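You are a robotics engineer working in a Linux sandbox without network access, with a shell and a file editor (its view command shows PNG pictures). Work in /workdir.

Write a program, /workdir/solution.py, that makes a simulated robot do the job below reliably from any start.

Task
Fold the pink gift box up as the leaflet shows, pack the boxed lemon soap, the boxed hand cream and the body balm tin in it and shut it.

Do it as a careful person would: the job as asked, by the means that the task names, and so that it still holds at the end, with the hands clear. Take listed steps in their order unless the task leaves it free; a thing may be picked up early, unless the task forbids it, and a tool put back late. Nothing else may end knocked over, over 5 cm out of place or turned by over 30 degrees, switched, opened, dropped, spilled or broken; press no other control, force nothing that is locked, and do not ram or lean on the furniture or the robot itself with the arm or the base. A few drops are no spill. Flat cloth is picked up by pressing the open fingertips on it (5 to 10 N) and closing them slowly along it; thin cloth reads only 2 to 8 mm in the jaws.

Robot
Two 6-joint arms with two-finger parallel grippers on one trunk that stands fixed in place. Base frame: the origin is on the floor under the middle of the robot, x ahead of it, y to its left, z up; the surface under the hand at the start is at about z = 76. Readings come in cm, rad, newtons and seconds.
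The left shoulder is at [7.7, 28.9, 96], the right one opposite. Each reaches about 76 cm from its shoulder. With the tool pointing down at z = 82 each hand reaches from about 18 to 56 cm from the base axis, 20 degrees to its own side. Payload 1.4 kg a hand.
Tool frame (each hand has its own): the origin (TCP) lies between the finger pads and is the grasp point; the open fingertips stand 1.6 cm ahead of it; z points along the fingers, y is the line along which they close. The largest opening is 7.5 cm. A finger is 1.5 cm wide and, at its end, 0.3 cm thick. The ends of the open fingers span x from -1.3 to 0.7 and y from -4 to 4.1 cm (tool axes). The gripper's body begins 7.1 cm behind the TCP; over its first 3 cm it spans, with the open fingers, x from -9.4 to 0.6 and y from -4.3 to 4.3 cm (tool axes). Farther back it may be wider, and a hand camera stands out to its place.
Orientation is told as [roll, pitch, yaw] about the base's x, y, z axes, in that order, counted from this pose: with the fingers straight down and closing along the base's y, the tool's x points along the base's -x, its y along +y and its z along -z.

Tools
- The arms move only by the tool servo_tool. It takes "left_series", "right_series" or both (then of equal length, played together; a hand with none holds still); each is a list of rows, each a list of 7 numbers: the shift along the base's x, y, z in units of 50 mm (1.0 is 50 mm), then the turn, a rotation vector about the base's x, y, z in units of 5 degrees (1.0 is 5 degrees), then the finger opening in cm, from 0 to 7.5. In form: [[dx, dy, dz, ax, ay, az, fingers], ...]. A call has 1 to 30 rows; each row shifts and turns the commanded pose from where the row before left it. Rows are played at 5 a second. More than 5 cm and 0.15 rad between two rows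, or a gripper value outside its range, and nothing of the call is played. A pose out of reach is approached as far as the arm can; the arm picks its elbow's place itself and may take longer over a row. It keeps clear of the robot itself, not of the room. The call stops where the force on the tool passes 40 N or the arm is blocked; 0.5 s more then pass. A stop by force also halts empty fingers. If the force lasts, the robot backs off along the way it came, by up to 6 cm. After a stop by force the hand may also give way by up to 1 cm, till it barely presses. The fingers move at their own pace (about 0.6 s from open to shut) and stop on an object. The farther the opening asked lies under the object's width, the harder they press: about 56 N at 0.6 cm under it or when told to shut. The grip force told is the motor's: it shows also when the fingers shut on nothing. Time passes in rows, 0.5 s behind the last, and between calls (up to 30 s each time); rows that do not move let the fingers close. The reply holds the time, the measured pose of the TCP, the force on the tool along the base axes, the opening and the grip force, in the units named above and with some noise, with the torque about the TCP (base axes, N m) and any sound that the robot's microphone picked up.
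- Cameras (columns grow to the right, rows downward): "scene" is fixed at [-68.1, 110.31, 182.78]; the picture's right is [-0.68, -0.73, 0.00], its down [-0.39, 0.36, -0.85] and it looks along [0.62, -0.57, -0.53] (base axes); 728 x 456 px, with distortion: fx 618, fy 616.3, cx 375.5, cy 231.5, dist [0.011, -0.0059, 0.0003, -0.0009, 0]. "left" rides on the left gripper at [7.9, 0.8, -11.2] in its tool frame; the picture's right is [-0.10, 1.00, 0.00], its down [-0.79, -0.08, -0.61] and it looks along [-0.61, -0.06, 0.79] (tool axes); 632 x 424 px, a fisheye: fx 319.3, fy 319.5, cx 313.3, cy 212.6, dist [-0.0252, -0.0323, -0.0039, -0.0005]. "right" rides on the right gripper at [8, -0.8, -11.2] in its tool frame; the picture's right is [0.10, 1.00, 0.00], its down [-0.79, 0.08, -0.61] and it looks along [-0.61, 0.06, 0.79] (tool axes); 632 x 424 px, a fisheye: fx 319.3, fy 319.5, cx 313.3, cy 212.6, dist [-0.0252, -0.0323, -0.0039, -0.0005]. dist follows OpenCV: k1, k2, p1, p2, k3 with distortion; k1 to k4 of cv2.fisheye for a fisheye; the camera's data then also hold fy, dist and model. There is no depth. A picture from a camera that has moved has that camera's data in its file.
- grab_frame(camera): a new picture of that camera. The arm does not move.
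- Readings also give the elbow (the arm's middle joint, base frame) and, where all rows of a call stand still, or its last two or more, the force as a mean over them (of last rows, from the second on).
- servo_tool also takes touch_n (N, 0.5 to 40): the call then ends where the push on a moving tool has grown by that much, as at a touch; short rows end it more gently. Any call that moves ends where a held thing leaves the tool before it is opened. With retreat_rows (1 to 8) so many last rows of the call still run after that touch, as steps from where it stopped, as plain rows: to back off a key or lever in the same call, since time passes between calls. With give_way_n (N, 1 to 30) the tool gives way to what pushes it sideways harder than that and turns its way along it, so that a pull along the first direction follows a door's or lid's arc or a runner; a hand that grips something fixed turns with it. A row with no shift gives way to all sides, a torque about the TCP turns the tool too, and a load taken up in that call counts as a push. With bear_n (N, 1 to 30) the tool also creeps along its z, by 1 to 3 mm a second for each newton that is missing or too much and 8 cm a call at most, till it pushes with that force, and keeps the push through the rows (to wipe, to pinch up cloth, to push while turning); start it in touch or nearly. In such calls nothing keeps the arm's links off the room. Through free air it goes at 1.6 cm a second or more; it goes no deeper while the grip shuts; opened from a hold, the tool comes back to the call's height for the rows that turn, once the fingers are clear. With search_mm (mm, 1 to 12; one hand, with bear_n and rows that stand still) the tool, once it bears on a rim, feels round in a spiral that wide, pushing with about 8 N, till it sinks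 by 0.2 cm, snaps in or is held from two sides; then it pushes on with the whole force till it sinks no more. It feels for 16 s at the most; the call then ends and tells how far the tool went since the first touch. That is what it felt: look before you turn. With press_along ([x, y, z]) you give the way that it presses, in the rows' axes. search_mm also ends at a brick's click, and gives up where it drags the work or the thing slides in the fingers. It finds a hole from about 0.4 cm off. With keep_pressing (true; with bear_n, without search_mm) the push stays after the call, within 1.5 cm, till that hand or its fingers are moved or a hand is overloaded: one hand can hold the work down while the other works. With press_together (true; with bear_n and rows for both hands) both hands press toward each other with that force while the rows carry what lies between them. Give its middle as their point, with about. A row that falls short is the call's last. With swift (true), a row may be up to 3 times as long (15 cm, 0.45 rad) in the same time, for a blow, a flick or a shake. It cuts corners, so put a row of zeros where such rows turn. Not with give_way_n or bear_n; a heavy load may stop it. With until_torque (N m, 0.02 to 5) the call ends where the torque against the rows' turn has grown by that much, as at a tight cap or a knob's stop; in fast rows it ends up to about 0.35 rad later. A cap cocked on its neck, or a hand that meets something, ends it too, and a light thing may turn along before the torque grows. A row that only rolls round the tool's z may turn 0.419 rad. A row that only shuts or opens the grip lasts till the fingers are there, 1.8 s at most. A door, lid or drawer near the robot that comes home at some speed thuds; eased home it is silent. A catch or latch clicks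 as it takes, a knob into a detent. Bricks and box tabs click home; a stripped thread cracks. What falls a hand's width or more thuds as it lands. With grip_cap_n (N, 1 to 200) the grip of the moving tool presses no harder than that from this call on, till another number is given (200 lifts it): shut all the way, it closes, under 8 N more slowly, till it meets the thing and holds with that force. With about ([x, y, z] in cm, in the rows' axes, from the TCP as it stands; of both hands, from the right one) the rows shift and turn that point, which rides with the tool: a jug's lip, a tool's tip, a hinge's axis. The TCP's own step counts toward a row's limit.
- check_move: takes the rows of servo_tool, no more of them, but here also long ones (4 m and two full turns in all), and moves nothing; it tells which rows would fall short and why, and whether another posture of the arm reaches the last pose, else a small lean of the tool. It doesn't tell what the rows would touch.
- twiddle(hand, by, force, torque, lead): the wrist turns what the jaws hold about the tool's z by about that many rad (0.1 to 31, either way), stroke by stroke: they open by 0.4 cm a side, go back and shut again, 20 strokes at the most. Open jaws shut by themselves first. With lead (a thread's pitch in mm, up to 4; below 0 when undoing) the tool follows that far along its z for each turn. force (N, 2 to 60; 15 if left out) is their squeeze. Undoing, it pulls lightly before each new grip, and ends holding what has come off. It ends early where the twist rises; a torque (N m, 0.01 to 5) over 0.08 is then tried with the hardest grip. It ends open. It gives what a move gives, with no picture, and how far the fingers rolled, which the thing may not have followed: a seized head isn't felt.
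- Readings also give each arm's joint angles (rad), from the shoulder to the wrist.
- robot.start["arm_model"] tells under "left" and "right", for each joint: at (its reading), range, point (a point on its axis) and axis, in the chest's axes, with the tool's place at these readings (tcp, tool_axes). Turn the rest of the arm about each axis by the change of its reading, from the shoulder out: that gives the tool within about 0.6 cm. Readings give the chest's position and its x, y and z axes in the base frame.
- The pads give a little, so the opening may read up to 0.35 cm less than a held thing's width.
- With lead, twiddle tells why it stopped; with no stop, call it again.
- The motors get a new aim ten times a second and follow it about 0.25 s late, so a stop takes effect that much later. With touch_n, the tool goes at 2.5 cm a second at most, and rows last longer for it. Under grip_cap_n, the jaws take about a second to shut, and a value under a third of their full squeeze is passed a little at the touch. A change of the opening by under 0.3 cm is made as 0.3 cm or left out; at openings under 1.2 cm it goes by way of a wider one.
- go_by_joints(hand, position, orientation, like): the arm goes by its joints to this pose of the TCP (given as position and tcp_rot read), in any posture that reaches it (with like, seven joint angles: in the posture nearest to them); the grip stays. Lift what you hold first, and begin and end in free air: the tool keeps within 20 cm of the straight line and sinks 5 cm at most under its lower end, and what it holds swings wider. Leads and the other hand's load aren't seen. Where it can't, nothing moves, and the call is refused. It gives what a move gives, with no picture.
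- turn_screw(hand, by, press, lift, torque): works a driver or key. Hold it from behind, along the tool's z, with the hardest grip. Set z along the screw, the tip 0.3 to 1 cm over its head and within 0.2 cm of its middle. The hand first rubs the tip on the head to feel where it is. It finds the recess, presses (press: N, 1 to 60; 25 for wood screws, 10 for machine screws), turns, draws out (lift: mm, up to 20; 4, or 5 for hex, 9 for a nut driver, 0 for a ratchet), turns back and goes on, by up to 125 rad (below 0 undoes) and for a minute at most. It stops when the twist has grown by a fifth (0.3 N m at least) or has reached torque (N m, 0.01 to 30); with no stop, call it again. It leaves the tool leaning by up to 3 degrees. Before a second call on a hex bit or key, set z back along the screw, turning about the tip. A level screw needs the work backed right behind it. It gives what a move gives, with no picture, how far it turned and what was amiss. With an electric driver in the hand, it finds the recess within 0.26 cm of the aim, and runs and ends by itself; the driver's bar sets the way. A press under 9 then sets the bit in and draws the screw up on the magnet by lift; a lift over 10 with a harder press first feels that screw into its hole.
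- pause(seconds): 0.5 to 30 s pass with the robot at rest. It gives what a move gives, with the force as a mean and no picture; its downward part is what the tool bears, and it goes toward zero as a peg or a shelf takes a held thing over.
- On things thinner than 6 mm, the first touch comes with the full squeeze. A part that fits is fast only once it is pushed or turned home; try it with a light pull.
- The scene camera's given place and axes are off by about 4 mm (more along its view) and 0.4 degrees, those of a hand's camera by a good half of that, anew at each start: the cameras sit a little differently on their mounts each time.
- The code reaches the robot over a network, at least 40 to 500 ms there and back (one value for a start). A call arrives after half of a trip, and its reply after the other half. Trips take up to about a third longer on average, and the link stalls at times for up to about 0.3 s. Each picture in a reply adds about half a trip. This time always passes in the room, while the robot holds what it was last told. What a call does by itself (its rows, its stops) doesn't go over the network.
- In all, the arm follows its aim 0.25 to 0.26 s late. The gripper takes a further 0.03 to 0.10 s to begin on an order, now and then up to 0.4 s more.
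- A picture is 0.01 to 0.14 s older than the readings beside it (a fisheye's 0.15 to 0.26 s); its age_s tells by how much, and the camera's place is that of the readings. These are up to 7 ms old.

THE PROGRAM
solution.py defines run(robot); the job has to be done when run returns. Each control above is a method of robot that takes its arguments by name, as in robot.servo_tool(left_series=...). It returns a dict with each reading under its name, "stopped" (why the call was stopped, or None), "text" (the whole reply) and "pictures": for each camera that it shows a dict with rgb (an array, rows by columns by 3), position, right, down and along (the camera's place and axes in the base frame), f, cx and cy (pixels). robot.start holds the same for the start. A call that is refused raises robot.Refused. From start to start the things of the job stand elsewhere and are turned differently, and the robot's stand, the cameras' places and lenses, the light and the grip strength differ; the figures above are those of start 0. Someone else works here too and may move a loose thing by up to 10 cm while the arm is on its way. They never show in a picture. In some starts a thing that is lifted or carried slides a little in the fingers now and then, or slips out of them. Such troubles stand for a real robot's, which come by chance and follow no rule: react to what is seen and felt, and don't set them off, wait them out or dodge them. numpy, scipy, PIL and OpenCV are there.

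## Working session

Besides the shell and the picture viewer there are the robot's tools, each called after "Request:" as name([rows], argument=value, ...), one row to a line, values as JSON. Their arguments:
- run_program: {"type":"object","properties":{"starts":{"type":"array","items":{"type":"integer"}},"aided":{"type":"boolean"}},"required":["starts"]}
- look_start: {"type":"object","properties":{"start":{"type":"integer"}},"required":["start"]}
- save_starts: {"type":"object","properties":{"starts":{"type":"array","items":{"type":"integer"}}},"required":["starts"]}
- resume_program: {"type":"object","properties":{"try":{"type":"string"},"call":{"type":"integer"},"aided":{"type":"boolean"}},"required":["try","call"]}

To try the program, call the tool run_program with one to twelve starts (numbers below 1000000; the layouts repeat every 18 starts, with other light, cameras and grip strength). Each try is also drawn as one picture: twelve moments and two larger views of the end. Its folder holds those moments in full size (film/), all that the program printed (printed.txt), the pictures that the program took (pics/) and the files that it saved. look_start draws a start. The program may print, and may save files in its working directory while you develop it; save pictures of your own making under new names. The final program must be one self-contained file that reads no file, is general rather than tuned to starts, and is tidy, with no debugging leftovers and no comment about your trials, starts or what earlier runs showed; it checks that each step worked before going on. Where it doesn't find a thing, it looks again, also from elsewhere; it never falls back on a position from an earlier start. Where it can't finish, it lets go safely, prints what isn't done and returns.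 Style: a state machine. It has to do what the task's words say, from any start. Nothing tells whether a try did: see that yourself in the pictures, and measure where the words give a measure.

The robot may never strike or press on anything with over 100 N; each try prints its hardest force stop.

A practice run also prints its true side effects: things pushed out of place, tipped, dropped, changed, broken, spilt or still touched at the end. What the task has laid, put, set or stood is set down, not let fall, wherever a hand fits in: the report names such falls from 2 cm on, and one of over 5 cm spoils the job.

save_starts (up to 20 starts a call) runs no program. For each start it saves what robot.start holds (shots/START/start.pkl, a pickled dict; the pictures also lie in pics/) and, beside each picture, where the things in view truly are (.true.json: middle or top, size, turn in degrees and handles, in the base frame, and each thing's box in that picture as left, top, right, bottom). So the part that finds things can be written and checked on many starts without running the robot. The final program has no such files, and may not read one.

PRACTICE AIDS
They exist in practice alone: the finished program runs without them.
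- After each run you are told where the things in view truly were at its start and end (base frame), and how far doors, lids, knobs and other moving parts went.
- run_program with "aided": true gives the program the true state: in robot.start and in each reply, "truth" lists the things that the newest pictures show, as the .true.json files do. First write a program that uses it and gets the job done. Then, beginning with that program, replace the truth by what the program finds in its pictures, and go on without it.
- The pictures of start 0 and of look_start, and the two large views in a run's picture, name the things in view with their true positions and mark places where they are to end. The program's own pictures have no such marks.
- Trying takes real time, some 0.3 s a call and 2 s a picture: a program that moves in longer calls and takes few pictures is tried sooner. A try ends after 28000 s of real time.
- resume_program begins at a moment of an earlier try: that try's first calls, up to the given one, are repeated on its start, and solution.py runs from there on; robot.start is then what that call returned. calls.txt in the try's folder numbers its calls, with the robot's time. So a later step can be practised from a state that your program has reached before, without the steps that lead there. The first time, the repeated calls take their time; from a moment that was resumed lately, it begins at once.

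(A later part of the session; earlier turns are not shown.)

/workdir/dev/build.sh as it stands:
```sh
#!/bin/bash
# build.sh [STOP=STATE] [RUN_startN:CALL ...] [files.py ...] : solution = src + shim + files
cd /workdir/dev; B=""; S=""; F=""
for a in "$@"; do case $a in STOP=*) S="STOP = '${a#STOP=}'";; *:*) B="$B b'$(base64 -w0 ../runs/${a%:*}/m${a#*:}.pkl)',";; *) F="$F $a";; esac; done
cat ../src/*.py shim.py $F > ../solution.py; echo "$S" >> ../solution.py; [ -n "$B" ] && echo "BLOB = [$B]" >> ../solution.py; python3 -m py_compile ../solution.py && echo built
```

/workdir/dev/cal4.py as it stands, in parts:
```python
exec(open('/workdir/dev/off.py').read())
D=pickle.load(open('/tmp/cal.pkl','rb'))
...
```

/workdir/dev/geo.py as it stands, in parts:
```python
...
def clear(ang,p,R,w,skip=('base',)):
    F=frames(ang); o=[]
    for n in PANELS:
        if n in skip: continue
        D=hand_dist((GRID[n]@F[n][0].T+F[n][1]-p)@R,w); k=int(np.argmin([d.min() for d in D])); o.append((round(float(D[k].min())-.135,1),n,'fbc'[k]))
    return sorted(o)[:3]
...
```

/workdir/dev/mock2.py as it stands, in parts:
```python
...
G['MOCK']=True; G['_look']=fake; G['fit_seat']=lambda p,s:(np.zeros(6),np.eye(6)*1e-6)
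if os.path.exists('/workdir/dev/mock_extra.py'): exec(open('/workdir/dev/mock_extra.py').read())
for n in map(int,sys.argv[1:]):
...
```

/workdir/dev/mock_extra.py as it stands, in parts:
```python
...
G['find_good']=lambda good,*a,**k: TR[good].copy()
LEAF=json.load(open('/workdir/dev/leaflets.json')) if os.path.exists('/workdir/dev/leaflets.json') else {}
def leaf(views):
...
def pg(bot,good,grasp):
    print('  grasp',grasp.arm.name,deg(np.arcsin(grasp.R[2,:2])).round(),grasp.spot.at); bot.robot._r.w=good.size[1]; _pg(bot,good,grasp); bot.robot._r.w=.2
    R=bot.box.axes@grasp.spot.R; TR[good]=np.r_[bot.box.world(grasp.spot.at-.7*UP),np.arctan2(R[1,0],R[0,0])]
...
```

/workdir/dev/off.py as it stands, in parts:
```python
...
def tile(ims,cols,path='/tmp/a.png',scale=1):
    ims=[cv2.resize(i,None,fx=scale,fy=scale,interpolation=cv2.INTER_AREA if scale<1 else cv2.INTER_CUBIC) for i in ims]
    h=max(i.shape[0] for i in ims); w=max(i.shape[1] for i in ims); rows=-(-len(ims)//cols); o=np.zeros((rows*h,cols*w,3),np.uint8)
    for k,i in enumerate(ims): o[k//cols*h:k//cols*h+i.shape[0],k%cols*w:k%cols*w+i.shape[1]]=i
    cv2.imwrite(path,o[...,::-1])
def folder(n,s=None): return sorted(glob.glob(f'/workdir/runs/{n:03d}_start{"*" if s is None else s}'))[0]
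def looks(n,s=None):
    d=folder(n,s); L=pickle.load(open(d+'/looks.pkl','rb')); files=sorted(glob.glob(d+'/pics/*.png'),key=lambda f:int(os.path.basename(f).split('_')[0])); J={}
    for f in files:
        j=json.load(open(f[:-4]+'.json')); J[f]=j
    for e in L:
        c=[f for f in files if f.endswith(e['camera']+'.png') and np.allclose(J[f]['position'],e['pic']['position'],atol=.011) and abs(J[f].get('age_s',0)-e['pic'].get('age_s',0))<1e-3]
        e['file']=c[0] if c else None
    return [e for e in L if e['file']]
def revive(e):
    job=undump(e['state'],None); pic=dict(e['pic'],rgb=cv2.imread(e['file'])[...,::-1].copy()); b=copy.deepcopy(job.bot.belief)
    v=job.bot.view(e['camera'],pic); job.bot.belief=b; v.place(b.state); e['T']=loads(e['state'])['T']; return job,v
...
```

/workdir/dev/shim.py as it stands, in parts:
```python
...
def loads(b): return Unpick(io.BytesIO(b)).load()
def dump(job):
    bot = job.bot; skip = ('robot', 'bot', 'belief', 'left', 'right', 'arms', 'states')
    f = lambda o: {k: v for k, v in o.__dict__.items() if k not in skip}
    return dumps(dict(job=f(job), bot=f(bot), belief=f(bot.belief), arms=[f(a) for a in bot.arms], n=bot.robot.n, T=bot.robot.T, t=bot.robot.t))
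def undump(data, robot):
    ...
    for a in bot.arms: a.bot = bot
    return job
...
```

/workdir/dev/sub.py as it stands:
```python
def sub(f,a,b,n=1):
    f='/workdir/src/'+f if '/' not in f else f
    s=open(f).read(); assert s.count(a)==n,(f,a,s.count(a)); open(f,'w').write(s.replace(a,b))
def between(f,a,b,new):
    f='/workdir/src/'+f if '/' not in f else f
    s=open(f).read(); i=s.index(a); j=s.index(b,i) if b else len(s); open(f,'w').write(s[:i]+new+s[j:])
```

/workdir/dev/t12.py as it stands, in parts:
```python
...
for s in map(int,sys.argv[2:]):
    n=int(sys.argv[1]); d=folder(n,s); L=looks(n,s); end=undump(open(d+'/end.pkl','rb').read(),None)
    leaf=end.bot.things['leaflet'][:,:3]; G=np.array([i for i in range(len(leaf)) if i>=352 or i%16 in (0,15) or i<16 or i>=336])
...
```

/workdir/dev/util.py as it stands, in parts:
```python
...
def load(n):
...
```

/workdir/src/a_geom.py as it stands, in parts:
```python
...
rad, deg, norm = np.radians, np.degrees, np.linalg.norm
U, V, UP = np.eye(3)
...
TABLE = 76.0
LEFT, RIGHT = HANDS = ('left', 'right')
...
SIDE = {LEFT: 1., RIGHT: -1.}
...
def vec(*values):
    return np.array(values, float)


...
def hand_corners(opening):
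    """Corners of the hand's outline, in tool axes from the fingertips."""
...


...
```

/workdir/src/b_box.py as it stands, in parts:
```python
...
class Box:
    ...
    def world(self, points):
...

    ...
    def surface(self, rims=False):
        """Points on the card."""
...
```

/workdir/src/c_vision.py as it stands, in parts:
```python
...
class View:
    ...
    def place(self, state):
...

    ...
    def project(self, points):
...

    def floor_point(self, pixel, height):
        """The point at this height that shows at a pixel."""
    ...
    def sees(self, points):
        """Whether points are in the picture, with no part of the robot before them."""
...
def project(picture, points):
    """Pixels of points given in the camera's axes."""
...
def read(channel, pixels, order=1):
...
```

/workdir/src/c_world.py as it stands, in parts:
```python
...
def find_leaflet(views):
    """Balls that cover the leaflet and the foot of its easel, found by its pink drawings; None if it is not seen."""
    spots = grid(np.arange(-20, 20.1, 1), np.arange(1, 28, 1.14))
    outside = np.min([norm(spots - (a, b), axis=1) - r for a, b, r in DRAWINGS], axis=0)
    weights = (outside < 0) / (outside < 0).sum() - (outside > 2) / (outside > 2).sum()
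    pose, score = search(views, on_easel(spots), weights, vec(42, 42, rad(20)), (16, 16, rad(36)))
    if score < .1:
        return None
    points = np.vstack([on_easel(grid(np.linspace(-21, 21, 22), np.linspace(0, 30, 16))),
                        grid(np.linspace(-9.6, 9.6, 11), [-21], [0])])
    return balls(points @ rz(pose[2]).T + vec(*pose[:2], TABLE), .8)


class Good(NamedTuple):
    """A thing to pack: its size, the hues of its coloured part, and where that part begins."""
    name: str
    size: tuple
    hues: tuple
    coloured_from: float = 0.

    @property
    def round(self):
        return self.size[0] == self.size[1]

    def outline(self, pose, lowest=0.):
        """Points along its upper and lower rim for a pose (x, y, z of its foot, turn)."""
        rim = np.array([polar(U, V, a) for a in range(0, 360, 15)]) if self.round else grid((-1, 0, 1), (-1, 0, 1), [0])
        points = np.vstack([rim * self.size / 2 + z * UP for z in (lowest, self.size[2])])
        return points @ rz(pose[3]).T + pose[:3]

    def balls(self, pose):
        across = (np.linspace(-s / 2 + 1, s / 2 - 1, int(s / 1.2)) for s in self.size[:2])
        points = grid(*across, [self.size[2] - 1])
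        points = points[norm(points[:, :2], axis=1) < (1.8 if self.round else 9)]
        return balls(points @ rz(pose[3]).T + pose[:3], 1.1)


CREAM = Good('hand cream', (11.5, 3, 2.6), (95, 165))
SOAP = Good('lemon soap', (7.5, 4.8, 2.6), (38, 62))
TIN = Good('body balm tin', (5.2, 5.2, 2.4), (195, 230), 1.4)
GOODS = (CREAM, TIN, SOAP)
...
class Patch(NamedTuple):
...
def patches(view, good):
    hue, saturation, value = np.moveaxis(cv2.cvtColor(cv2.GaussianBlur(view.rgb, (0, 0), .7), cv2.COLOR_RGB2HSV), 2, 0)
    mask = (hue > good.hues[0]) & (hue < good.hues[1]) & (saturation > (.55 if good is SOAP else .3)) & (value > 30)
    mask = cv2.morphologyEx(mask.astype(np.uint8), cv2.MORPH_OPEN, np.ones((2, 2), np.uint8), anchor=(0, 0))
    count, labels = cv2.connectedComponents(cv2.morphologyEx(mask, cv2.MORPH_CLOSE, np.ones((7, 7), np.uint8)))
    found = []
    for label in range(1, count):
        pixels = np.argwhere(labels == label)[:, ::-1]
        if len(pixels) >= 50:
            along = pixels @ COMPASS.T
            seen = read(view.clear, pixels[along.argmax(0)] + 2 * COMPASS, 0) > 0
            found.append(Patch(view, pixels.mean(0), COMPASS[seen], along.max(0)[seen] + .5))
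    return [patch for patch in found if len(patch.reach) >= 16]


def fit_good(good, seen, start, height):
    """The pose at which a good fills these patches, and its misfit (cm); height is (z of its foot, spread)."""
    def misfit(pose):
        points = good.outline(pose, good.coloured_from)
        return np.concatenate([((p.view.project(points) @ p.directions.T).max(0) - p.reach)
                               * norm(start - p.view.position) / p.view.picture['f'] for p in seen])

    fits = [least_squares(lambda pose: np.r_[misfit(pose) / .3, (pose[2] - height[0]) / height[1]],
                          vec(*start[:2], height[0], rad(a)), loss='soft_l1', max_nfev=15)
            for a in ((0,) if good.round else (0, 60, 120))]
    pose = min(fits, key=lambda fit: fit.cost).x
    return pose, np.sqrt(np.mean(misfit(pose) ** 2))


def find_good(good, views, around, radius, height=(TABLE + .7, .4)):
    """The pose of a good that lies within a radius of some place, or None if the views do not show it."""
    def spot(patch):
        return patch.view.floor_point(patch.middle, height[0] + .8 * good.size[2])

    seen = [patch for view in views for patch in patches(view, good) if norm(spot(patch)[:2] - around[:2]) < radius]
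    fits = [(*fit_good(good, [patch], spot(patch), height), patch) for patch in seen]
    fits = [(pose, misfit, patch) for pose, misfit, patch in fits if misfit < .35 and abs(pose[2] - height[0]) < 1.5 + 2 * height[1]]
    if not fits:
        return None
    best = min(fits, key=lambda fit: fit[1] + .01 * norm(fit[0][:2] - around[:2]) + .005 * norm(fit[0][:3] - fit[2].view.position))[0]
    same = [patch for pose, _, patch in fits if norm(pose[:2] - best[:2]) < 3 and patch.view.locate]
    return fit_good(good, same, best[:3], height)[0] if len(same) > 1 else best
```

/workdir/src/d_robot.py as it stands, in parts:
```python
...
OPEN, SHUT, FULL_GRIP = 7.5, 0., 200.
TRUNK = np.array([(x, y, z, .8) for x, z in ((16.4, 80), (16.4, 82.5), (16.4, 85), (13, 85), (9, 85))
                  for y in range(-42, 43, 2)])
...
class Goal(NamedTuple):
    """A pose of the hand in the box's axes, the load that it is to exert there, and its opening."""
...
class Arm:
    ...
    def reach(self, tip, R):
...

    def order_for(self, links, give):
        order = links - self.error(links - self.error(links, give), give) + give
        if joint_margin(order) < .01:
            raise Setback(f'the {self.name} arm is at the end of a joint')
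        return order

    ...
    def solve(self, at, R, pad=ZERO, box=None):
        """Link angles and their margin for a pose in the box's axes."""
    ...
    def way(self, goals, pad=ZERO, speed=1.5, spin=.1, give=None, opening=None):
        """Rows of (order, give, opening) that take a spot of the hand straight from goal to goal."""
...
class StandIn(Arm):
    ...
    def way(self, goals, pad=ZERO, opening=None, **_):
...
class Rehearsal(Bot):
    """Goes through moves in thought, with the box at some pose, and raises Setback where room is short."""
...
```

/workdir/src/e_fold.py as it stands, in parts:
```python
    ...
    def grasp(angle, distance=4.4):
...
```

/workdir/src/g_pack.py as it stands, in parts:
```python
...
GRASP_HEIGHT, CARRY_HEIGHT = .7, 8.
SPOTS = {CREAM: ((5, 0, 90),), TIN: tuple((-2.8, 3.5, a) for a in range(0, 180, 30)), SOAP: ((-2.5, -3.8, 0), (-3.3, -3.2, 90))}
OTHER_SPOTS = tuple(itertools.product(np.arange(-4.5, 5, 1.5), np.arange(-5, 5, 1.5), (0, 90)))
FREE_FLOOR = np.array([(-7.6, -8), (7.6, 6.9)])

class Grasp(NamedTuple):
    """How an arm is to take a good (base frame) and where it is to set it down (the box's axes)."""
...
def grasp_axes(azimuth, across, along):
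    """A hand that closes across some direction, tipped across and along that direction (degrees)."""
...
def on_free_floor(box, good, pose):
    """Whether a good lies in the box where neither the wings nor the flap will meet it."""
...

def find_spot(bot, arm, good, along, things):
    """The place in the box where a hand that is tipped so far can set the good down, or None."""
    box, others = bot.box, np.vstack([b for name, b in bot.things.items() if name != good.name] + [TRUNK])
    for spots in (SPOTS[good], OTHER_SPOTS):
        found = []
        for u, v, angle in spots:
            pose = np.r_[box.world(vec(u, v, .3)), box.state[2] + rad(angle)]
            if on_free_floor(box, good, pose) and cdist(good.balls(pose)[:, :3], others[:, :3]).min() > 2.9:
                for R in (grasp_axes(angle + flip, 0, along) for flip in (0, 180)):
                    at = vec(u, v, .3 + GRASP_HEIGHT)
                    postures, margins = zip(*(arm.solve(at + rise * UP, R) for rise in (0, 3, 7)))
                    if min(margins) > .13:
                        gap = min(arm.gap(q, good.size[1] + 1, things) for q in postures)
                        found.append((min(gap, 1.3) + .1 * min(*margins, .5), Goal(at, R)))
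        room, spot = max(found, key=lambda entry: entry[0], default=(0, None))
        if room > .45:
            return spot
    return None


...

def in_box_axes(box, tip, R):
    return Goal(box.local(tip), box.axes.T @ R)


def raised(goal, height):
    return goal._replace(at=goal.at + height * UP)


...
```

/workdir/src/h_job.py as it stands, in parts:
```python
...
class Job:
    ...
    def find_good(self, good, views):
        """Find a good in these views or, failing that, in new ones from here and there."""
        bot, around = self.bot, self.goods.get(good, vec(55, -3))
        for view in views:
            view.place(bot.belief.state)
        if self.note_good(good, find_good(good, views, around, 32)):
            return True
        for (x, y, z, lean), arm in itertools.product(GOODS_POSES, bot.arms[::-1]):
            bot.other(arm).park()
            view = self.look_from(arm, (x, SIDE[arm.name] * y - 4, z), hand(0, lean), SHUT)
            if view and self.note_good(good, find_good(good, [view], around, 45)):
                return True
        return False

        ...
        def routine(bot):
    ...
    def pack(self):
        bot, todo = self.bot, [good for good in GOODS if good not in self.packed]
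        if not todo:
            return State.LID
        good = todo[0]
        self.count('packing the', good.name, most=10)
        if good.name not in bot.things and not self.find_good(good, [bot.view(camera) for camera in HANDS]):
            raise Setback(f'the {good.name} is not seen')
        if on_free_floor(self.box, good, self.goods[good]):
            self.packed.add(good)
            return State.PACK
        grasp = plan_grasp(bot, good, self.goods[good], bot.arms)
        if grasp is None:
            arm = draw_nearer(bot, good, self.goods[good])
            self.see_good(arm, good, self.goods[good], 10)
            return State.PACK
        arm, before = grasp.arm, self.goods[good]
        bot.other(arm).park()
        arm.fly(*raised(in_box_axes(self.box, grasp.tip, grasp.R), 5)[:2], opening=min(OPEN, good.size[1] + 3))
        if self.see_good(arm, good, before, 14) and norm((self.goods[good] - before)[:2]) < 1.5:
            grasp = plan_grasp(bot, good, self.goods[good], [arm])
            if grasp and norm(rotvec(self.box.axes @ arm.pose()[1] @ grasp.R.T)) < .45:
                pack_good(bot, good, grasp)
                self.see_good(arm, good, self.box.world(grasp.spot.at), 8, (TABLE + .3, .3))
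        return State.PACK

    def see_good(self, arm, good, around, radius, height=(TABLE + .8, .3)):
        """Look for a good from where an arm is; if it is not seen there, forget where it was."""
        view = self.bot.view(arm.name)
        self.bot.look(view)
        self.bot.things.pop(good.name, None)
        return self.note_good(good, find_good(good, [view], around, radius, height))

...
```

View /tmp/a.png

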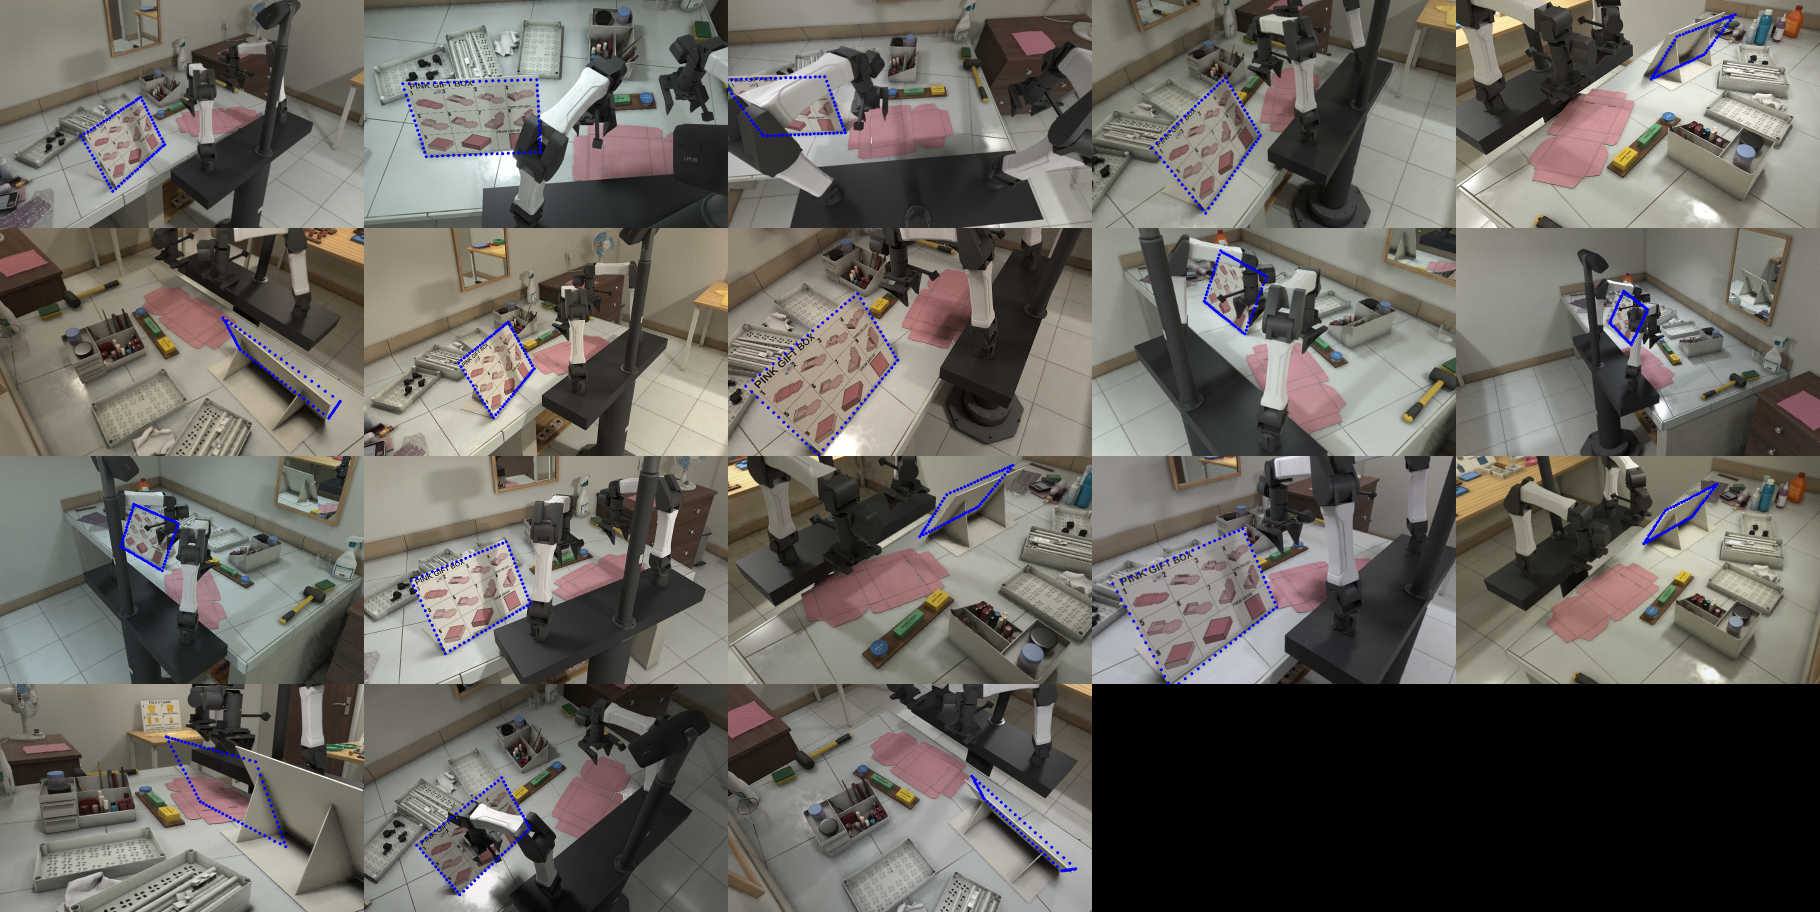

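```bash
cd /workdir/dev; cat > t14.py <<'E'
exec(open('off.py').read())
import sys
ims=[]
for s in (0,7):
    d=folder(57,s); L=looks(57,s); end=undump(open(d+'/end.pkl','rb').read(),None)
    for e in L:
        job,v=revive(e); v.place(end.bot.belief.state)
        for p in patches(v,CREAM):
            spot=v.floor_point(p.middle,78.8)
            if norm(spot[:2]-(60,0))>20: continue
            pose,m=fit_good(CREAM,[p],spot,(76.7,.4)); print(s,e['call'],e['camera'],len(p.reach),(pose*[1,1,1,57.3]).round(1),'%.2f'%m)
            im=v.picture['rgb'].copy(); im[v.clear==0]//=2
            c=p.middle.astype(int); x0,y0=max(0,c[0]-60),max(0,c[1]-40); im=cv2.resize(im[y0:y0+80,x0:x0+120],None,fx=3,fy=3,interpolation=cv2.INTER_CUBIC)
            for q in (v.project(CREAM.outline(pose))-(x0,y0)+.5)*3: cv2.circle(im,(int(q[0]),int(q[1])),2,(255,0,0),-1)
            ims.append(im)
tile(ims,5)
E
python3 t14.py
```

```text
0 2 left 36 [74.8 -7.3 73.  94. ] 0.17
0 5 left 36 [73.5 -5.2 74.4 89.8] 0.19
0 7 left 26 [76.3 -7.8 72.7 87.2] 0.13
0 12 right 24 [70.2  2.4 76.7 53.7] 1.37
0 12 right 36 [ 72.2  -8.3  77.  365.7] 2.44
0 14 right 36 [83.1 -5.3 74.9  8.4] 2.05
0 14 right 36 [102.3  22.2  58.8  32.7] 0.43
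7 0 left 18 [ 60.5   3.8  76.7 189.1] 0.16
7 0 right 18 [60.5  5.2 76.8 27.2] 0.33
7 2 left 36 [60.3  5.4 73.9 90.7] 0.13
7 5 left 36 [63.2  6.1 70.7 98.9] 0.69
7 5 left 36 [62.2  6.3 74.2 97.8] 0.54
7 7 left 36 [89.9  0.5 46.  50.1] 0.61
7 7 left 36 [60.6  5.1 74.6 78.6] 0.33
7 12 right 29 [68.3  7.9 70.3 57.7] 0.85
7 12 right 32 [77.3 18.1 63.1 -4.8] 1.18
7 14 right 25 [58.1  7.6 76.  91.4] 0.11
```

View /tmp/a.png

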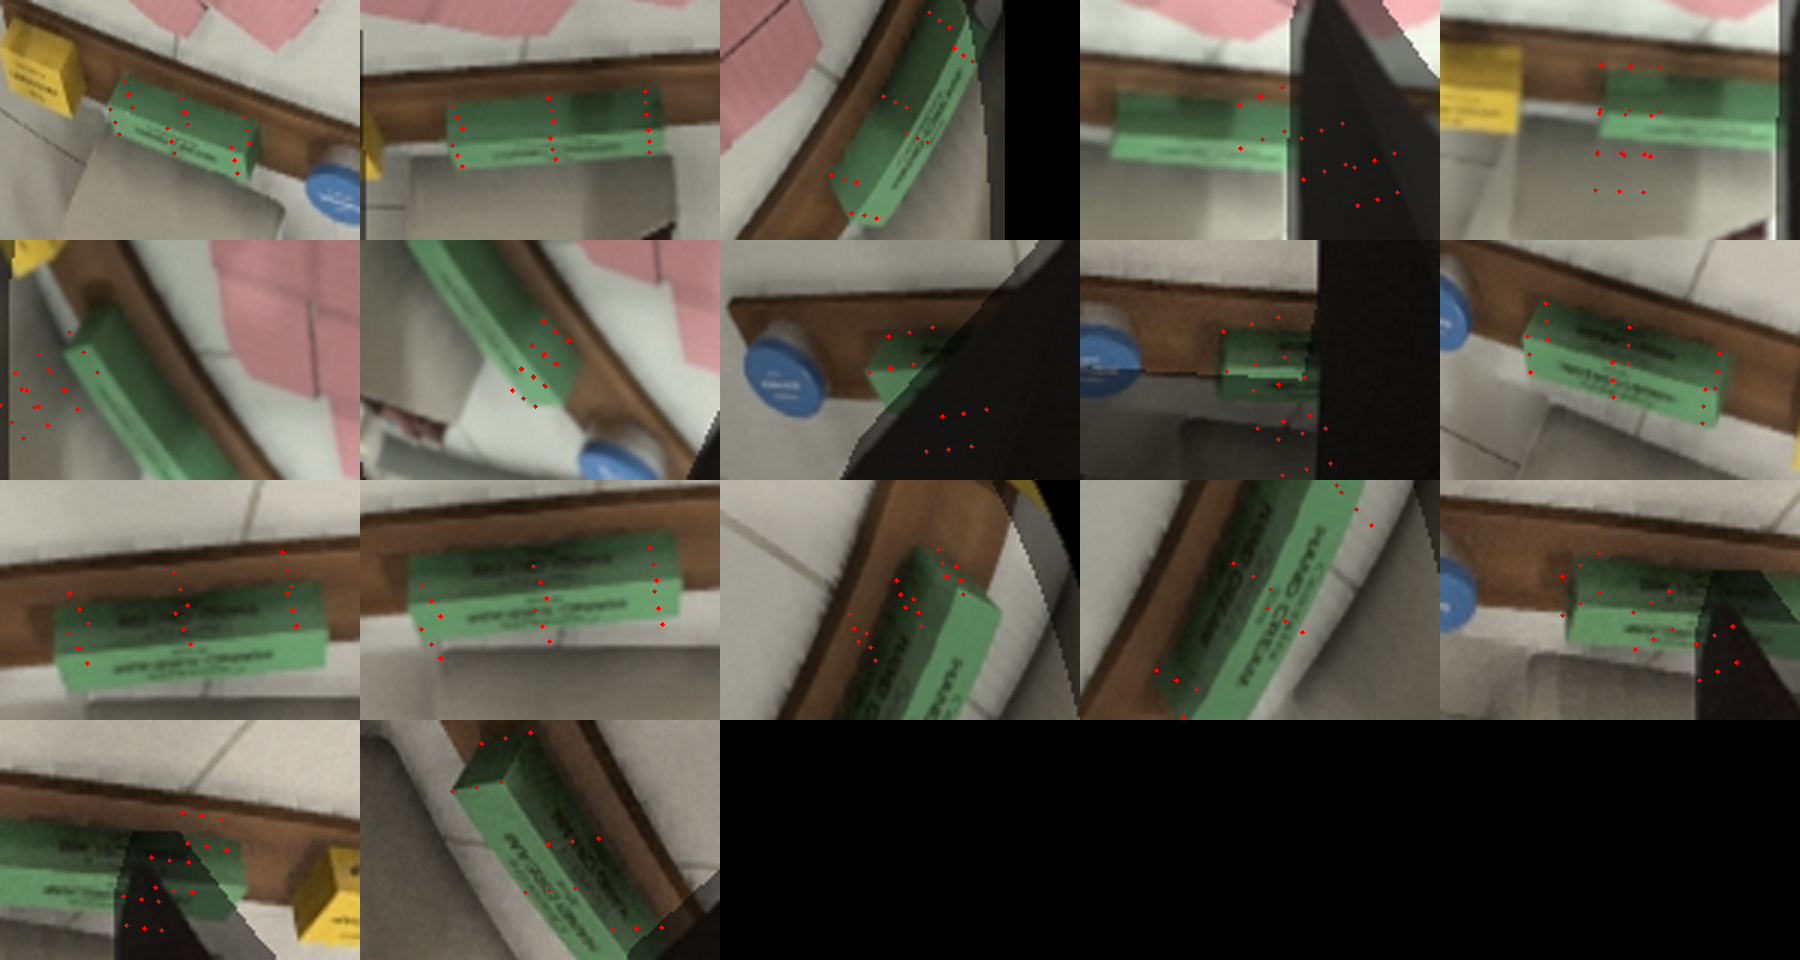

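```bash
cd /workdir/dev; cat > t15.py <<'E'
exec(open('off.py').read())
for s in (0,1,3,7,9,12):
    d=folder(57,s); L=looks(57,s); end=undump(open(d+'/end.pkl','rb').read(),None); T=loads(open(d+'/end.pkl','rb').read())['T']
    for g in GOODS:
        t=[v for k,v in T.items() if g.name in k][0]; pose=vec(*t['centre'][:2],77,rad(t['yaw'])); I=[]; O=[]
        for e in L[2:]:
            job,v=revive(e); v.place(end.bot.belief.state); pts=g.outline(pose,g.coloured_from)
            if not v.sees(pts).all(): continue
            m=np.zeros(v.clear.shape,np.uint8); cv2.fillConvexPoly(m,cv2.convexHull(v.project(pts).astype(np.int32)),1)
            hsv=cv2.cvtColor(cv2.GaussianBlur(v.rgb,(0,0),.7),cv2.COLOR_RGB2HSV)
            I.append(hsv[cv2.erode(m,np.ones((9,9)))>0]); o=hsv[(cv2.dilate(m,np.ones((41,41)))>0)&(cv2.dilate(m,np.ones((13,13)))==0)&(v.clear>0)]
            O.append(o[(o[:,0]>g.hues[0]-15)&(o[:,0]<g.hues[1]+15)&(o[:,2]>30)])
        I=np.vstack(I); O=np.vstack(O)
        print(s,g.name[:5],'H',np.percentile(I[:,0],[2,50,98]).round(),'S',np.percentile(I[:,1],[2,20,50,98]).round(2),'V',np.percentile(I[:,2],[2,50]).round(),'| out',len(O),np.percentile(O[:,1],[50,98]).round(2) if len(O) else '',np.percentile(O[O[:,1]>.3,0],[50,98]).round() if (O[:,1]>.3).any() else '',end.bot.gains[LEFT],end.bot.gains[RIGHT])
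E
python3 t15.py
```

```text
0 hand  H [114. 132. 136.] S [0.26 0.28 0.3  0.33] V [54. 97.] | out 776 [0.01 0.02]  [0.97 0.98 1.06] [0.99 0.97 1.05]
0 body  H [215. 216. 218.] S [0.39 0.45 0.51 0.56] V [105. 173.] | out 1836 [0.02 0.03]  [0.97 0.98 1.06] [0.99 0.97 1.05]
0 lemon H [43. 45. 47.] S [0.6  0.63 0.67 0.73] V [ 98. 169.] | out 5613 [0.04 0.5 ] [27. 41.] [0.97 0.98 1.06] [0.99 0.97 1.05]
1 hand  H [110. 142. 145.] S [0.24 0.29 0.33 0.37] V [ 50. 131.] | out 571 [0.03 0.05]  [1.03 0.97 1.  ] [1.05 0.97 0.98]
1 body  H [214. 215. 219.] S [0.29 0.47 0.57 0.6 ] V [122. 169.] | out 5848 [0.04 0.07]  [1.03 0.97 1.  ] [1.05 0.97 0.98]
1 lemon H [40. 48. 50.] S [0.39 0.56 0.63 0.73] V [ 75. 199.] | out 1696 [0.37 0.44] [26. 32.] [1.03 0.97 1.  ] [1.05 0.97 0.98]
3 hand  H [116. 136. 140.] S [0.26 0.29 0.32 0.36] V [47. 96.] | out 1690 [0.02 0.05]  [0.98 0.97 1.06] [0.98 0.97 1.06]
3 body  H [215. 216. 220.] S [0.3  0.47 0.56 0.59] V [138. 167.] | out 1892 [0.03 0.05]  [0.98 0.97 1.06] [0.98 0.97 1.06]
3 lemon H [43. 47. 48.] S [0.53 0.6  0.65 0.74] V [ 82. 176.] | out 2437 [0.39 0.51] [26. 34.] [0.98 0.97 1.06] [0.98 0.97 1.06]
7 hand  H [ 89. 129. 136.] S [0.2  0.26 0.31 0.42] V [28. 86.] | out 1028 [0.01 0.03]  [0.96 0.98 1.06] [0.94 0.98 1.08]
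7 body  H [215. 216. 219.] S [0.33 0.47 0.55 0.59] V [ 94. 131.] | out 2818 [0.02 0.04]  [0.96 0.98 1.06] [0.94 0.98 1.08]
7 lemon H [41. 47. 49.] S [0.53 0.6  0.64 0.77] V [ 82. 179.] | out 2163 [0.32 0.5 ] [26. 31.] [0.96 0.98 1.06] [0.94 0.98 1.08]
9 hand  H [114. 139. 143.] S [0.26 0.31 0.34 0.38] V [26. 82.] | out 1616 [0.02 0.04]  [1.03 0.99 0.98] [1.02 0.99 0.99]
9 body  H [214. 215. 217.] S [0.35 0.46 0.55 0.6 ] V [ 93. 163.] | out 3073 [0.05 0.06]  [1.03 0.99 0.98] [1.02 0.99 0.99]
9 lemon H [42. 47. 48.] S [0.62 0.67 0.69 0.74] V [ 86. 154.] | out 4851 [0.43 0.57] [25. 29.] [1.03 0.99 0.98] [1.02 0.99 0.99]Traceback (most recent call last):
  File "/workdir/dev/t15.py", line 13, in <module>
    I=np.vstack(I); O=np.vstack(O)
    return _nx.concatenate(arrs, 0, dtype=dtype, casting=casting)
           ~~~~~~~~~~~~~~~^^^^^^^^^^^^^^^^^^^^^^^^^^^^^^^^^^^^^^^
ValueError: need at least one array to concatenate
```

```bash
cd /workdir/dev; python3 - <<'E'
from sub import *
sub('c_world.py',"vec(42, 42, rad(20)), (16, 16, rad(36)))\n    if score < .1:","vec(44, 50, 0), (18, 22, rad(30)))\n    if score < .4:")
sub('c_world.py','''the hues of its coloured part, and where that part begins."""
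    name: str
    size: tuple
    hues: tuple
''','''the hues and least saturation of its coloured part, and where that part begins."""
    name: str
    size: tuple
    hues: tuple
    saturation: float
''')
sub('c_world.py',"(95, 165))","(85, 170), .17)")
sub('c_world.py',"(38, 62))","(37, 62), .45)")
sub('c_world.py',"(195, 230), 1.4)","(195, 235), .28, 1.4)")
sub('c_world.py',"(saturation > (.55 if good is SOAP else .3)) & (value > 30)","(saturation > good.saturation) & (value > 22)")
between('c_world.py','    fits = [least_squares(lambda pose: np.r_[misfit','    pose = min(fits','''    limits = vec(-np.inf, -np.inf, height - .8, -np.inf), vec(np.inf, np.inf, height + .5, np.inf)
    fits = [least_squares(lambda pose: np.r_[misfit(pose), 2 * (pose[2] - height)], vec(*start[:2], height, rad(a)),
                          bounds=limits, loss='soft_l1', f_scale=.3, max_nfev=20)
            for a in ((0,) if good.round else (0, 60, 120))]
''')
sub('c_world.py',"and its misfit (cm); height is (z of its foot, spread).","and its misfit (cm); its foot is at about some height.")
sub('c_world.py',"height=(TABLE + .7, .4)):","height):")
sub('c_world.py',"height[0] + .8 *","height + .8 *")
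sub('c_world.py',"    fits = [(pose, misfit, patch) for pose, misfit, patch in fits if misfit < .35 and abs(pose[2] - height[0]) < 1.5 + 2 * height[1]]\n","    fits = [(pose, misfit, patch) for pose, misfit, patch in fits if misfit < .35]\n")
sub('h_job.py',"find_good(good, views, around, 32)","find_good(good, views, around, 32, TABLE + .8)")
sub('h_job.py',"find_good(good, [view], around, 45)","find_good(good, [view], around, 45, TABLE + .8)")
sub('h_job.py',"8, (TABLE + .3, .3))","8, TABLE + .3)")
sub('h_job.py',"def see_good(self, arm, good, around, radius, height=(TABLE + .8, .3)):","def see_good(self, arm, good, around, radius, height):")
sub('h_job.py',"self.see_good(arm, good, before, 14)","self.see_good(arm, good, before, 14, before[2])")
sub('h_job.py',"self.see_good(arm, good, self.goods[good], 10)","self.see_good(arm, good, self.goods[good], 10, TABLE + .7)")
between('g_pack.py','def find_spot','def in_box_axes','''def find_spot(bot, arm, good, along, things, choices):
    """A place where a hand that is tipped so far can set the good down, or None."""
    box, others = bot.box, np.vstack([b for name, b in bot.things.items() if name != good.name] + [TRUNK])
    card, shoulder = box.surface(), vec(6, 30 * SIDE[arm.name])
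    for spots in choices:
        found = []
        for u, v, angle in spots:
            pose = np.r_[box.world(vec(u, v, .3)), box.state[2] + rad(angle)]
            body = good.balls(pose)[:, :3]
            beside_box = cdist(body, card).min() > 3.5 and norm(pose[:2] - shoulder) < 48
            if (beside_box or on_free_floor(box, good, pose)) and cdist(body, others[:, :3]).min() > 2.9:
                for R in (grasp_axes(angle + flip, 0, along) for flip in (0, 180)):
                    at = vec(u, v, .3 + GRASP_HEIGHT)
                    postures, margins = zip(*(arm.solve(at + rise * UP, R) for rise in (0, 3, 7)))
                    if min(margins) > .13:
                        gap = min(arm.gap(q, good.size[1] + 1, things) for q in postures)
                        found.append((min(gap, 1.3) + .1 * min(*margins, .5), Goal(at, R)))
        room, spot = max(found, key=lambda entry: entry[0], default=(0, None))
        if room > .45:
            return spot
    return None


def plan_grasp(bot, good, pose, arms):
    """The most upright way to take a good and put it in the box or, if it lies far off, nearer by; or None."""
    card = bot.box.surface(rims=True)
    things = np.vstack([balls(card[card[:, 2] > TABLE + .6], .14), TRUNK,
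                        *(b for name, b in bot.things.items() if name not in (good.name, 'strip'))])
    tip, opening = pose[:3] + GRASP_HEIGHT * UP, min(OPEN, good.size[1] + 2)
    azimuths = range(0, 360, 15) if good.round else (deg(pose[3]), deg(pose[3]) + 180)
    most = 0 if good.round else deg(np.arctan(1.6 / good.size[1]))
    ways = [way for way in itertools.product(range(-24, 25, 3), range(-40, 41, 5), (False, True)) if abs(way[0]) <= most]

    @functools.lru_cache(None)
    def spot_for(arm, along, halfway):
        return find_spot(bot, arm, good, along, things, [TABLE_SPOTS] if halfway else [SPOTS[good], OTHER_SPOTS])

    for across, along, halfway in sorted(ways, key=lambda way: abs(way[0]) + .3 * abs(way[1]) + 7 * way[2]):
        found = []
        for arm, azimuth in itertools.product(arms, azimuths):
            R = grasp_axes(azimuth, across, along)
            postures, margins = zip(*(arm.reach(tip + rise * UP, R) for rise in (0, 5)))
            if (min(margins) > .08 and (hand_corners(opening)[8:] @ R.T + tip)[:, 2].min() > TABLE + 1.5
                    and min(arm.gap(q, opening, things) for q in postures) > .3 and spot_for(arm, along, halfway)):
                found.append((min(margins), Grasp(arm, tip, R, spot_for(arm, along, halfway))))
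        if found:
            return max(found, key=lambda entry: entry[0])[1]
    return None


''')
sub('g_pack.py',"FREE_FLOOR =","TABLE_SPOTS = tuple(itertools.product((14, 16, 18), range(-24, 25, 4), range(0, 180, 30)))\nFREE_FLOOR =")
sub('/workdir/dev/mock_extra.py',"deg(np.arcsin(grasp.R[2,:2])).round()","'along,across',deg(np.arcsin(grasp.R[2,:2])).round()")
import json
j=json.load(open('leaflets.json')); j['15']=[45,58,0]; json.dump(j,open('leaflets.json','w'))
E
./build.sh; time (python3 mock2.py 0 1 2 3 4 5 6 7 8 > /tmp/m1 & python3 mock2.py 9 10 11 12 13 14 15 16 17 > /tmp/m2; wait); cat /tmp/m1 /tmp/m2; grep -E "grasp|nearer" /tmp/mock/out{0,5,8,10,14,17} | cut -c11-
```

```text
built
0 ok Stopped: packing the lemon soap was tried 10 times. Not done: the goods are packed; the lid is shut.
END PACK calls 595 sim 995 real 46
1 ok Stopped: there is no place at which the arms have room. Not done: the wings of the lid are turned in; the flap of the lid is turned in; the goods are 
END WINGS calls 331 sim 612 real 30
2 ok Setback: a place is out of the right arm's reach.
Setback: a place is out of the right arm's reach.
Setback: a place is out of the right arm's reach.
Setback: a place is out of the right arm's reach.
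Setback: a place is out of the right arm's reach.
Setback: a place is out of the right arm's reach.
Setback: a place is out of the right arm's reach.
Setback: a place is out of the right arm's reach.
3 ok Stopped: there is no place at which the arms have room. Not done: the sides are up; the ears are turned in; the front wall is rolled over the ears and
END SIDES calls 76 sim 145 real 17
4 ok Stopped: there is no place at which the arms have room. Not done: the sides are up; the ears are turned in; the front wall is rolled over the ears and
END SIDES calls 62 sim 126 real 9
5 ok END DONE calls 447 sim 840 real 20
6 ok END DONE calls 443 sim 842 real 21
7 ok END DONE calls 450 sim 848 real 22
8 ok END DONE calls 444 sim 842 real 22
9 ok END DONE calls 451 sim 847 real 24
10 ok Stopped: packing the lemon soap was tried 10 times. Not done: the goods are packed; the lid is shut.
END PACK calls 569 sim 949 real 33
11 ok END DONE calls 465 sim 865 real 22
12 ok END DONE calls 459 sim 864 real 112
13 ok Stopped: packing the body balm tin was tried 10 times. Not done: the goods are packed; the lid is shut.
END PACK calls 551 sim 906 real 31
14 ok Stopped: packing the lemon soap was tried 10 times. Not done: the goods are packed; the lid is shut.
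END PACK calls 561 sim 927 real 24
15 ok Stopped: packing the body balm tin was tried 10 times. Not done: the goods are packed; the lid is shut.
END PACK calls 535 sim 894 real 32
16 ok Stopped: there is no place at which the arms have room. Not done: the sides are up; the ears are turned in; the front wall is rolled over the ears and
END SIDES calls 69 sim 135 real 11
17 ok END DONE calls 459 sim 859 real 18
out0:> draw_nearer hand cream [68.4 -4.4 77.   1.6] @376 t715
out0:  grasp right along,across [-38. -15.] [ 16. -20.   1.]
out0:  grasp right along,across [0. 0.] [5. 0. 1.]
out0:> draw_nearer body balm tin [68.7  8.  77.   1.6] @415 t776
out0:> draw_nearer body balm tin [66.8  8.7 77.   2.2] @425 t796
out0:  grasp left along,across [-40.   0.] [-1.5  1.   1. ]
out0:> draw_nearer lemon soap [ 68.1 -18.4  77.    1.6] @448 t828
out0:  grasp right along,across [-40.  -3.] [ 16. -20.   1.]
out0:  grasp right along,across [0. 0.] [ 16. -24.   1.]
out0:  grasp right along,across [0. 0.] [ 16. -24.   1.]
out0:  grasp right along,across [0. 0.] [ 16. -24.   1.]
out0:  grasp right along,across [0. 0.] [ 16. -24.   1.]
out0:  grasp right along,across [0. 0.] [ 16. -24.   1.]
out0:  grasp right along,across [0. 0.] [ 16. -24.   1.]
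out0:  grasp right along,across [0. 0.] [ 16. -24.   1.]
out0:  grasp right along,across [0. 0.] [ 16. -24.   1.]
out5:  grasp right along,across [5. 0.] [5. 0. 1.]
out5:  grasp right along,across [0. 0.] [-2.8  3.5  1. ]
out5:  grasp left along,across [  0. -18.] [-2.5 -3.8  1. ]
out8:  grasp left along,across [  5. -21.] [5. 0. 1.]
out8:  grasp right along,across [-25.   0.] [-2.8  3.5  1. ]
out8:  grasp left along,across [  0. -18.] [-2.5 -3.8  1. ]
out10:  grasp right along,across [ 9. 24.] [-1.5 -3.5  1. ]
out10:  grasp right along,across [-30.   0.] [-2.8  3.5  1. ]
out10:  grasp left along,across [  0. -12.] [14. 24.  1.]
out10:  grasp left along,across [0. 0.] [14. 24.  1.]
out10:  grasp left along,across [0. 0.] [14. 24.  1.]
out10:  grasp left along,across [0. 0.] [14. 24.  1.]
out10:  grasp left along,across [0. 0.] [14. 24.  1.]
out10:  grasp left along,across [0. 0.] [14. 24.  1.]
out10:  grasp left along,across [0. 0.] [14. 24.  1.]
out10:  grasp left along,across [0. 0.] [14. 24.  1.]
out10:  grasp left along,across [0. 0.] [14. 24.  1.]
out10:  grasp left along,across [0. 0.] [14. 24.  1.]
out14:  grasp right along,across [10. 18.] [-1.5 -3.5  1. ]
out14:  grasp right along,across [-25.   0.] [-2.8  3.5  1. ]
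out14:  grasp left along,across [  0. -15.] [14. 16.  1.]
out14:  grasp left along,across [0. 0.] [14. 16.  1.]
out14:  grasp left along,across [0. 0.] [14. 16.  1.]
out14:  grasp left along,across [0. 0.] [14. 16.  1.]
out14:  grasp left along,across [0. 0.] [14. 16.  1.]
out14:  grasp left along,across [0. 0.] [14. 16.  1.]
out14:  grasp left along,across [0. 0.] [14. 16.  1.]
out14:  grasp left along,across [0. 0.] [14. 16.  1.]
out14:  grasp left along,across [0. 0.] [14. 16.  1.]
out14:  grasp left along,across [0. 0.] [14. 16.  1.]
out17:  grasp right along,across [ 0. 12.] [5. 0. 1.]
out17:  grasp right along,across [-25.   0.] [-2.8  3.5  1. ]
out17:  grasp right along,across [ 0. 18.] [-2.5 -3.8  1. ]
real	5m8.676s
user	8m51.229s
sys	0m1.270s
```

```bash
cd /workdir/dev; for n in 3 4 16 2; do echo "-- $n"; grep -v -E "look|^  =|good" /tmp/mock/out$n | head -22 | cut -c1-100; done; cat > why.py <<'E'
"""why.py PKL routine-expr : map where a routine fails"""
exec(open('/workdir/dev/off.py').read())
import traceback,sys
def why(bot,routine,pose,slack=.4):
    try: routine(Rehearsal(bot,pose,slack))
    except Setback as e:
        tb=[t for t in traceback.extract_tb(e.__traceback__) if t.name not in ('g','why','<lambda>','<listcomp>','move','way','play','fly','hover','follow','fly_to','order_for')]
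        return str(e).replace("a place is out of the ","").replace("the ","").replace(" arm","").replace(" has no","").replace(" is at end of a","")[:11]+':'+tb[-1].name[:6]+str(tb[-1].lineno)
    return 'ok'
def load(p): return undump(open(p,'rb').read(),None)
E
```

```text
-- 3
## SURVEY @0 t0  
## SIDES @16 t37  
> drag_blank [  4.2 -11.2   0. ] @16 t37
> drag_blank [ 4.5 -9.2  0. ] @23 t49
> loosen_side 1 @30 t58
> loosen_side 1 @42 t79
> lift_side 1 @54 t99
END SIDES calls 76 sim 145 real 17 
-- 4
## SURVEY @0 t0  
## SIDES @16 t39  
> loosen_side 1 @16 t39
> loosen_side 1 @28 t61
> lift_side 1 @40 t81
END SIDES calls 62 sim 126 real 9 
-- 16
## SURVEY @0 t0  
## SIDES @16 t39  
> drag_blank [ 4.  11.1  0. ] @16 t39
> loosen_side 1 @23 t49
> loosen_side 1 @35 t70
> lift_side 1 @47 t90
END SIDES calls 69 sim 135 real 11 
-- 2
## SURVEY @0 t0  
## SIDES @16 t36  
> drag_blank [ -1.1 -11.9   0. ] @16 t36
Setback: a place is out of the right arm's reach.
## RECOVER @16 t36  
## SIDES @24 t51  
> drag_blank [ -1.1 -11.9   0. ] @24 t51
Setback: a place is out of the right arm's reach.
## RECOVER @25 t55  
## SIDES @33 t68  
> drag_blank [ -1.1 -11.9   0. ] @33 t68
Setback: a place is out of the right arm's reach.
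## RECOVER @34 t72  
## SIDES @42 t84  
> drag_blank [ -1.1 -11.9   0. ] @42 t84
Setback: a place is out of the right arm's reach.
## RECOVER @43 t88  
## SIDES @51 t101  
> drag_blank [ -1.1 -11.9   0. ] @51 t101
Setback: a place is out of the right arm's reach.
## RECOVER @52 t105  
## SIDES @60 t117  
```

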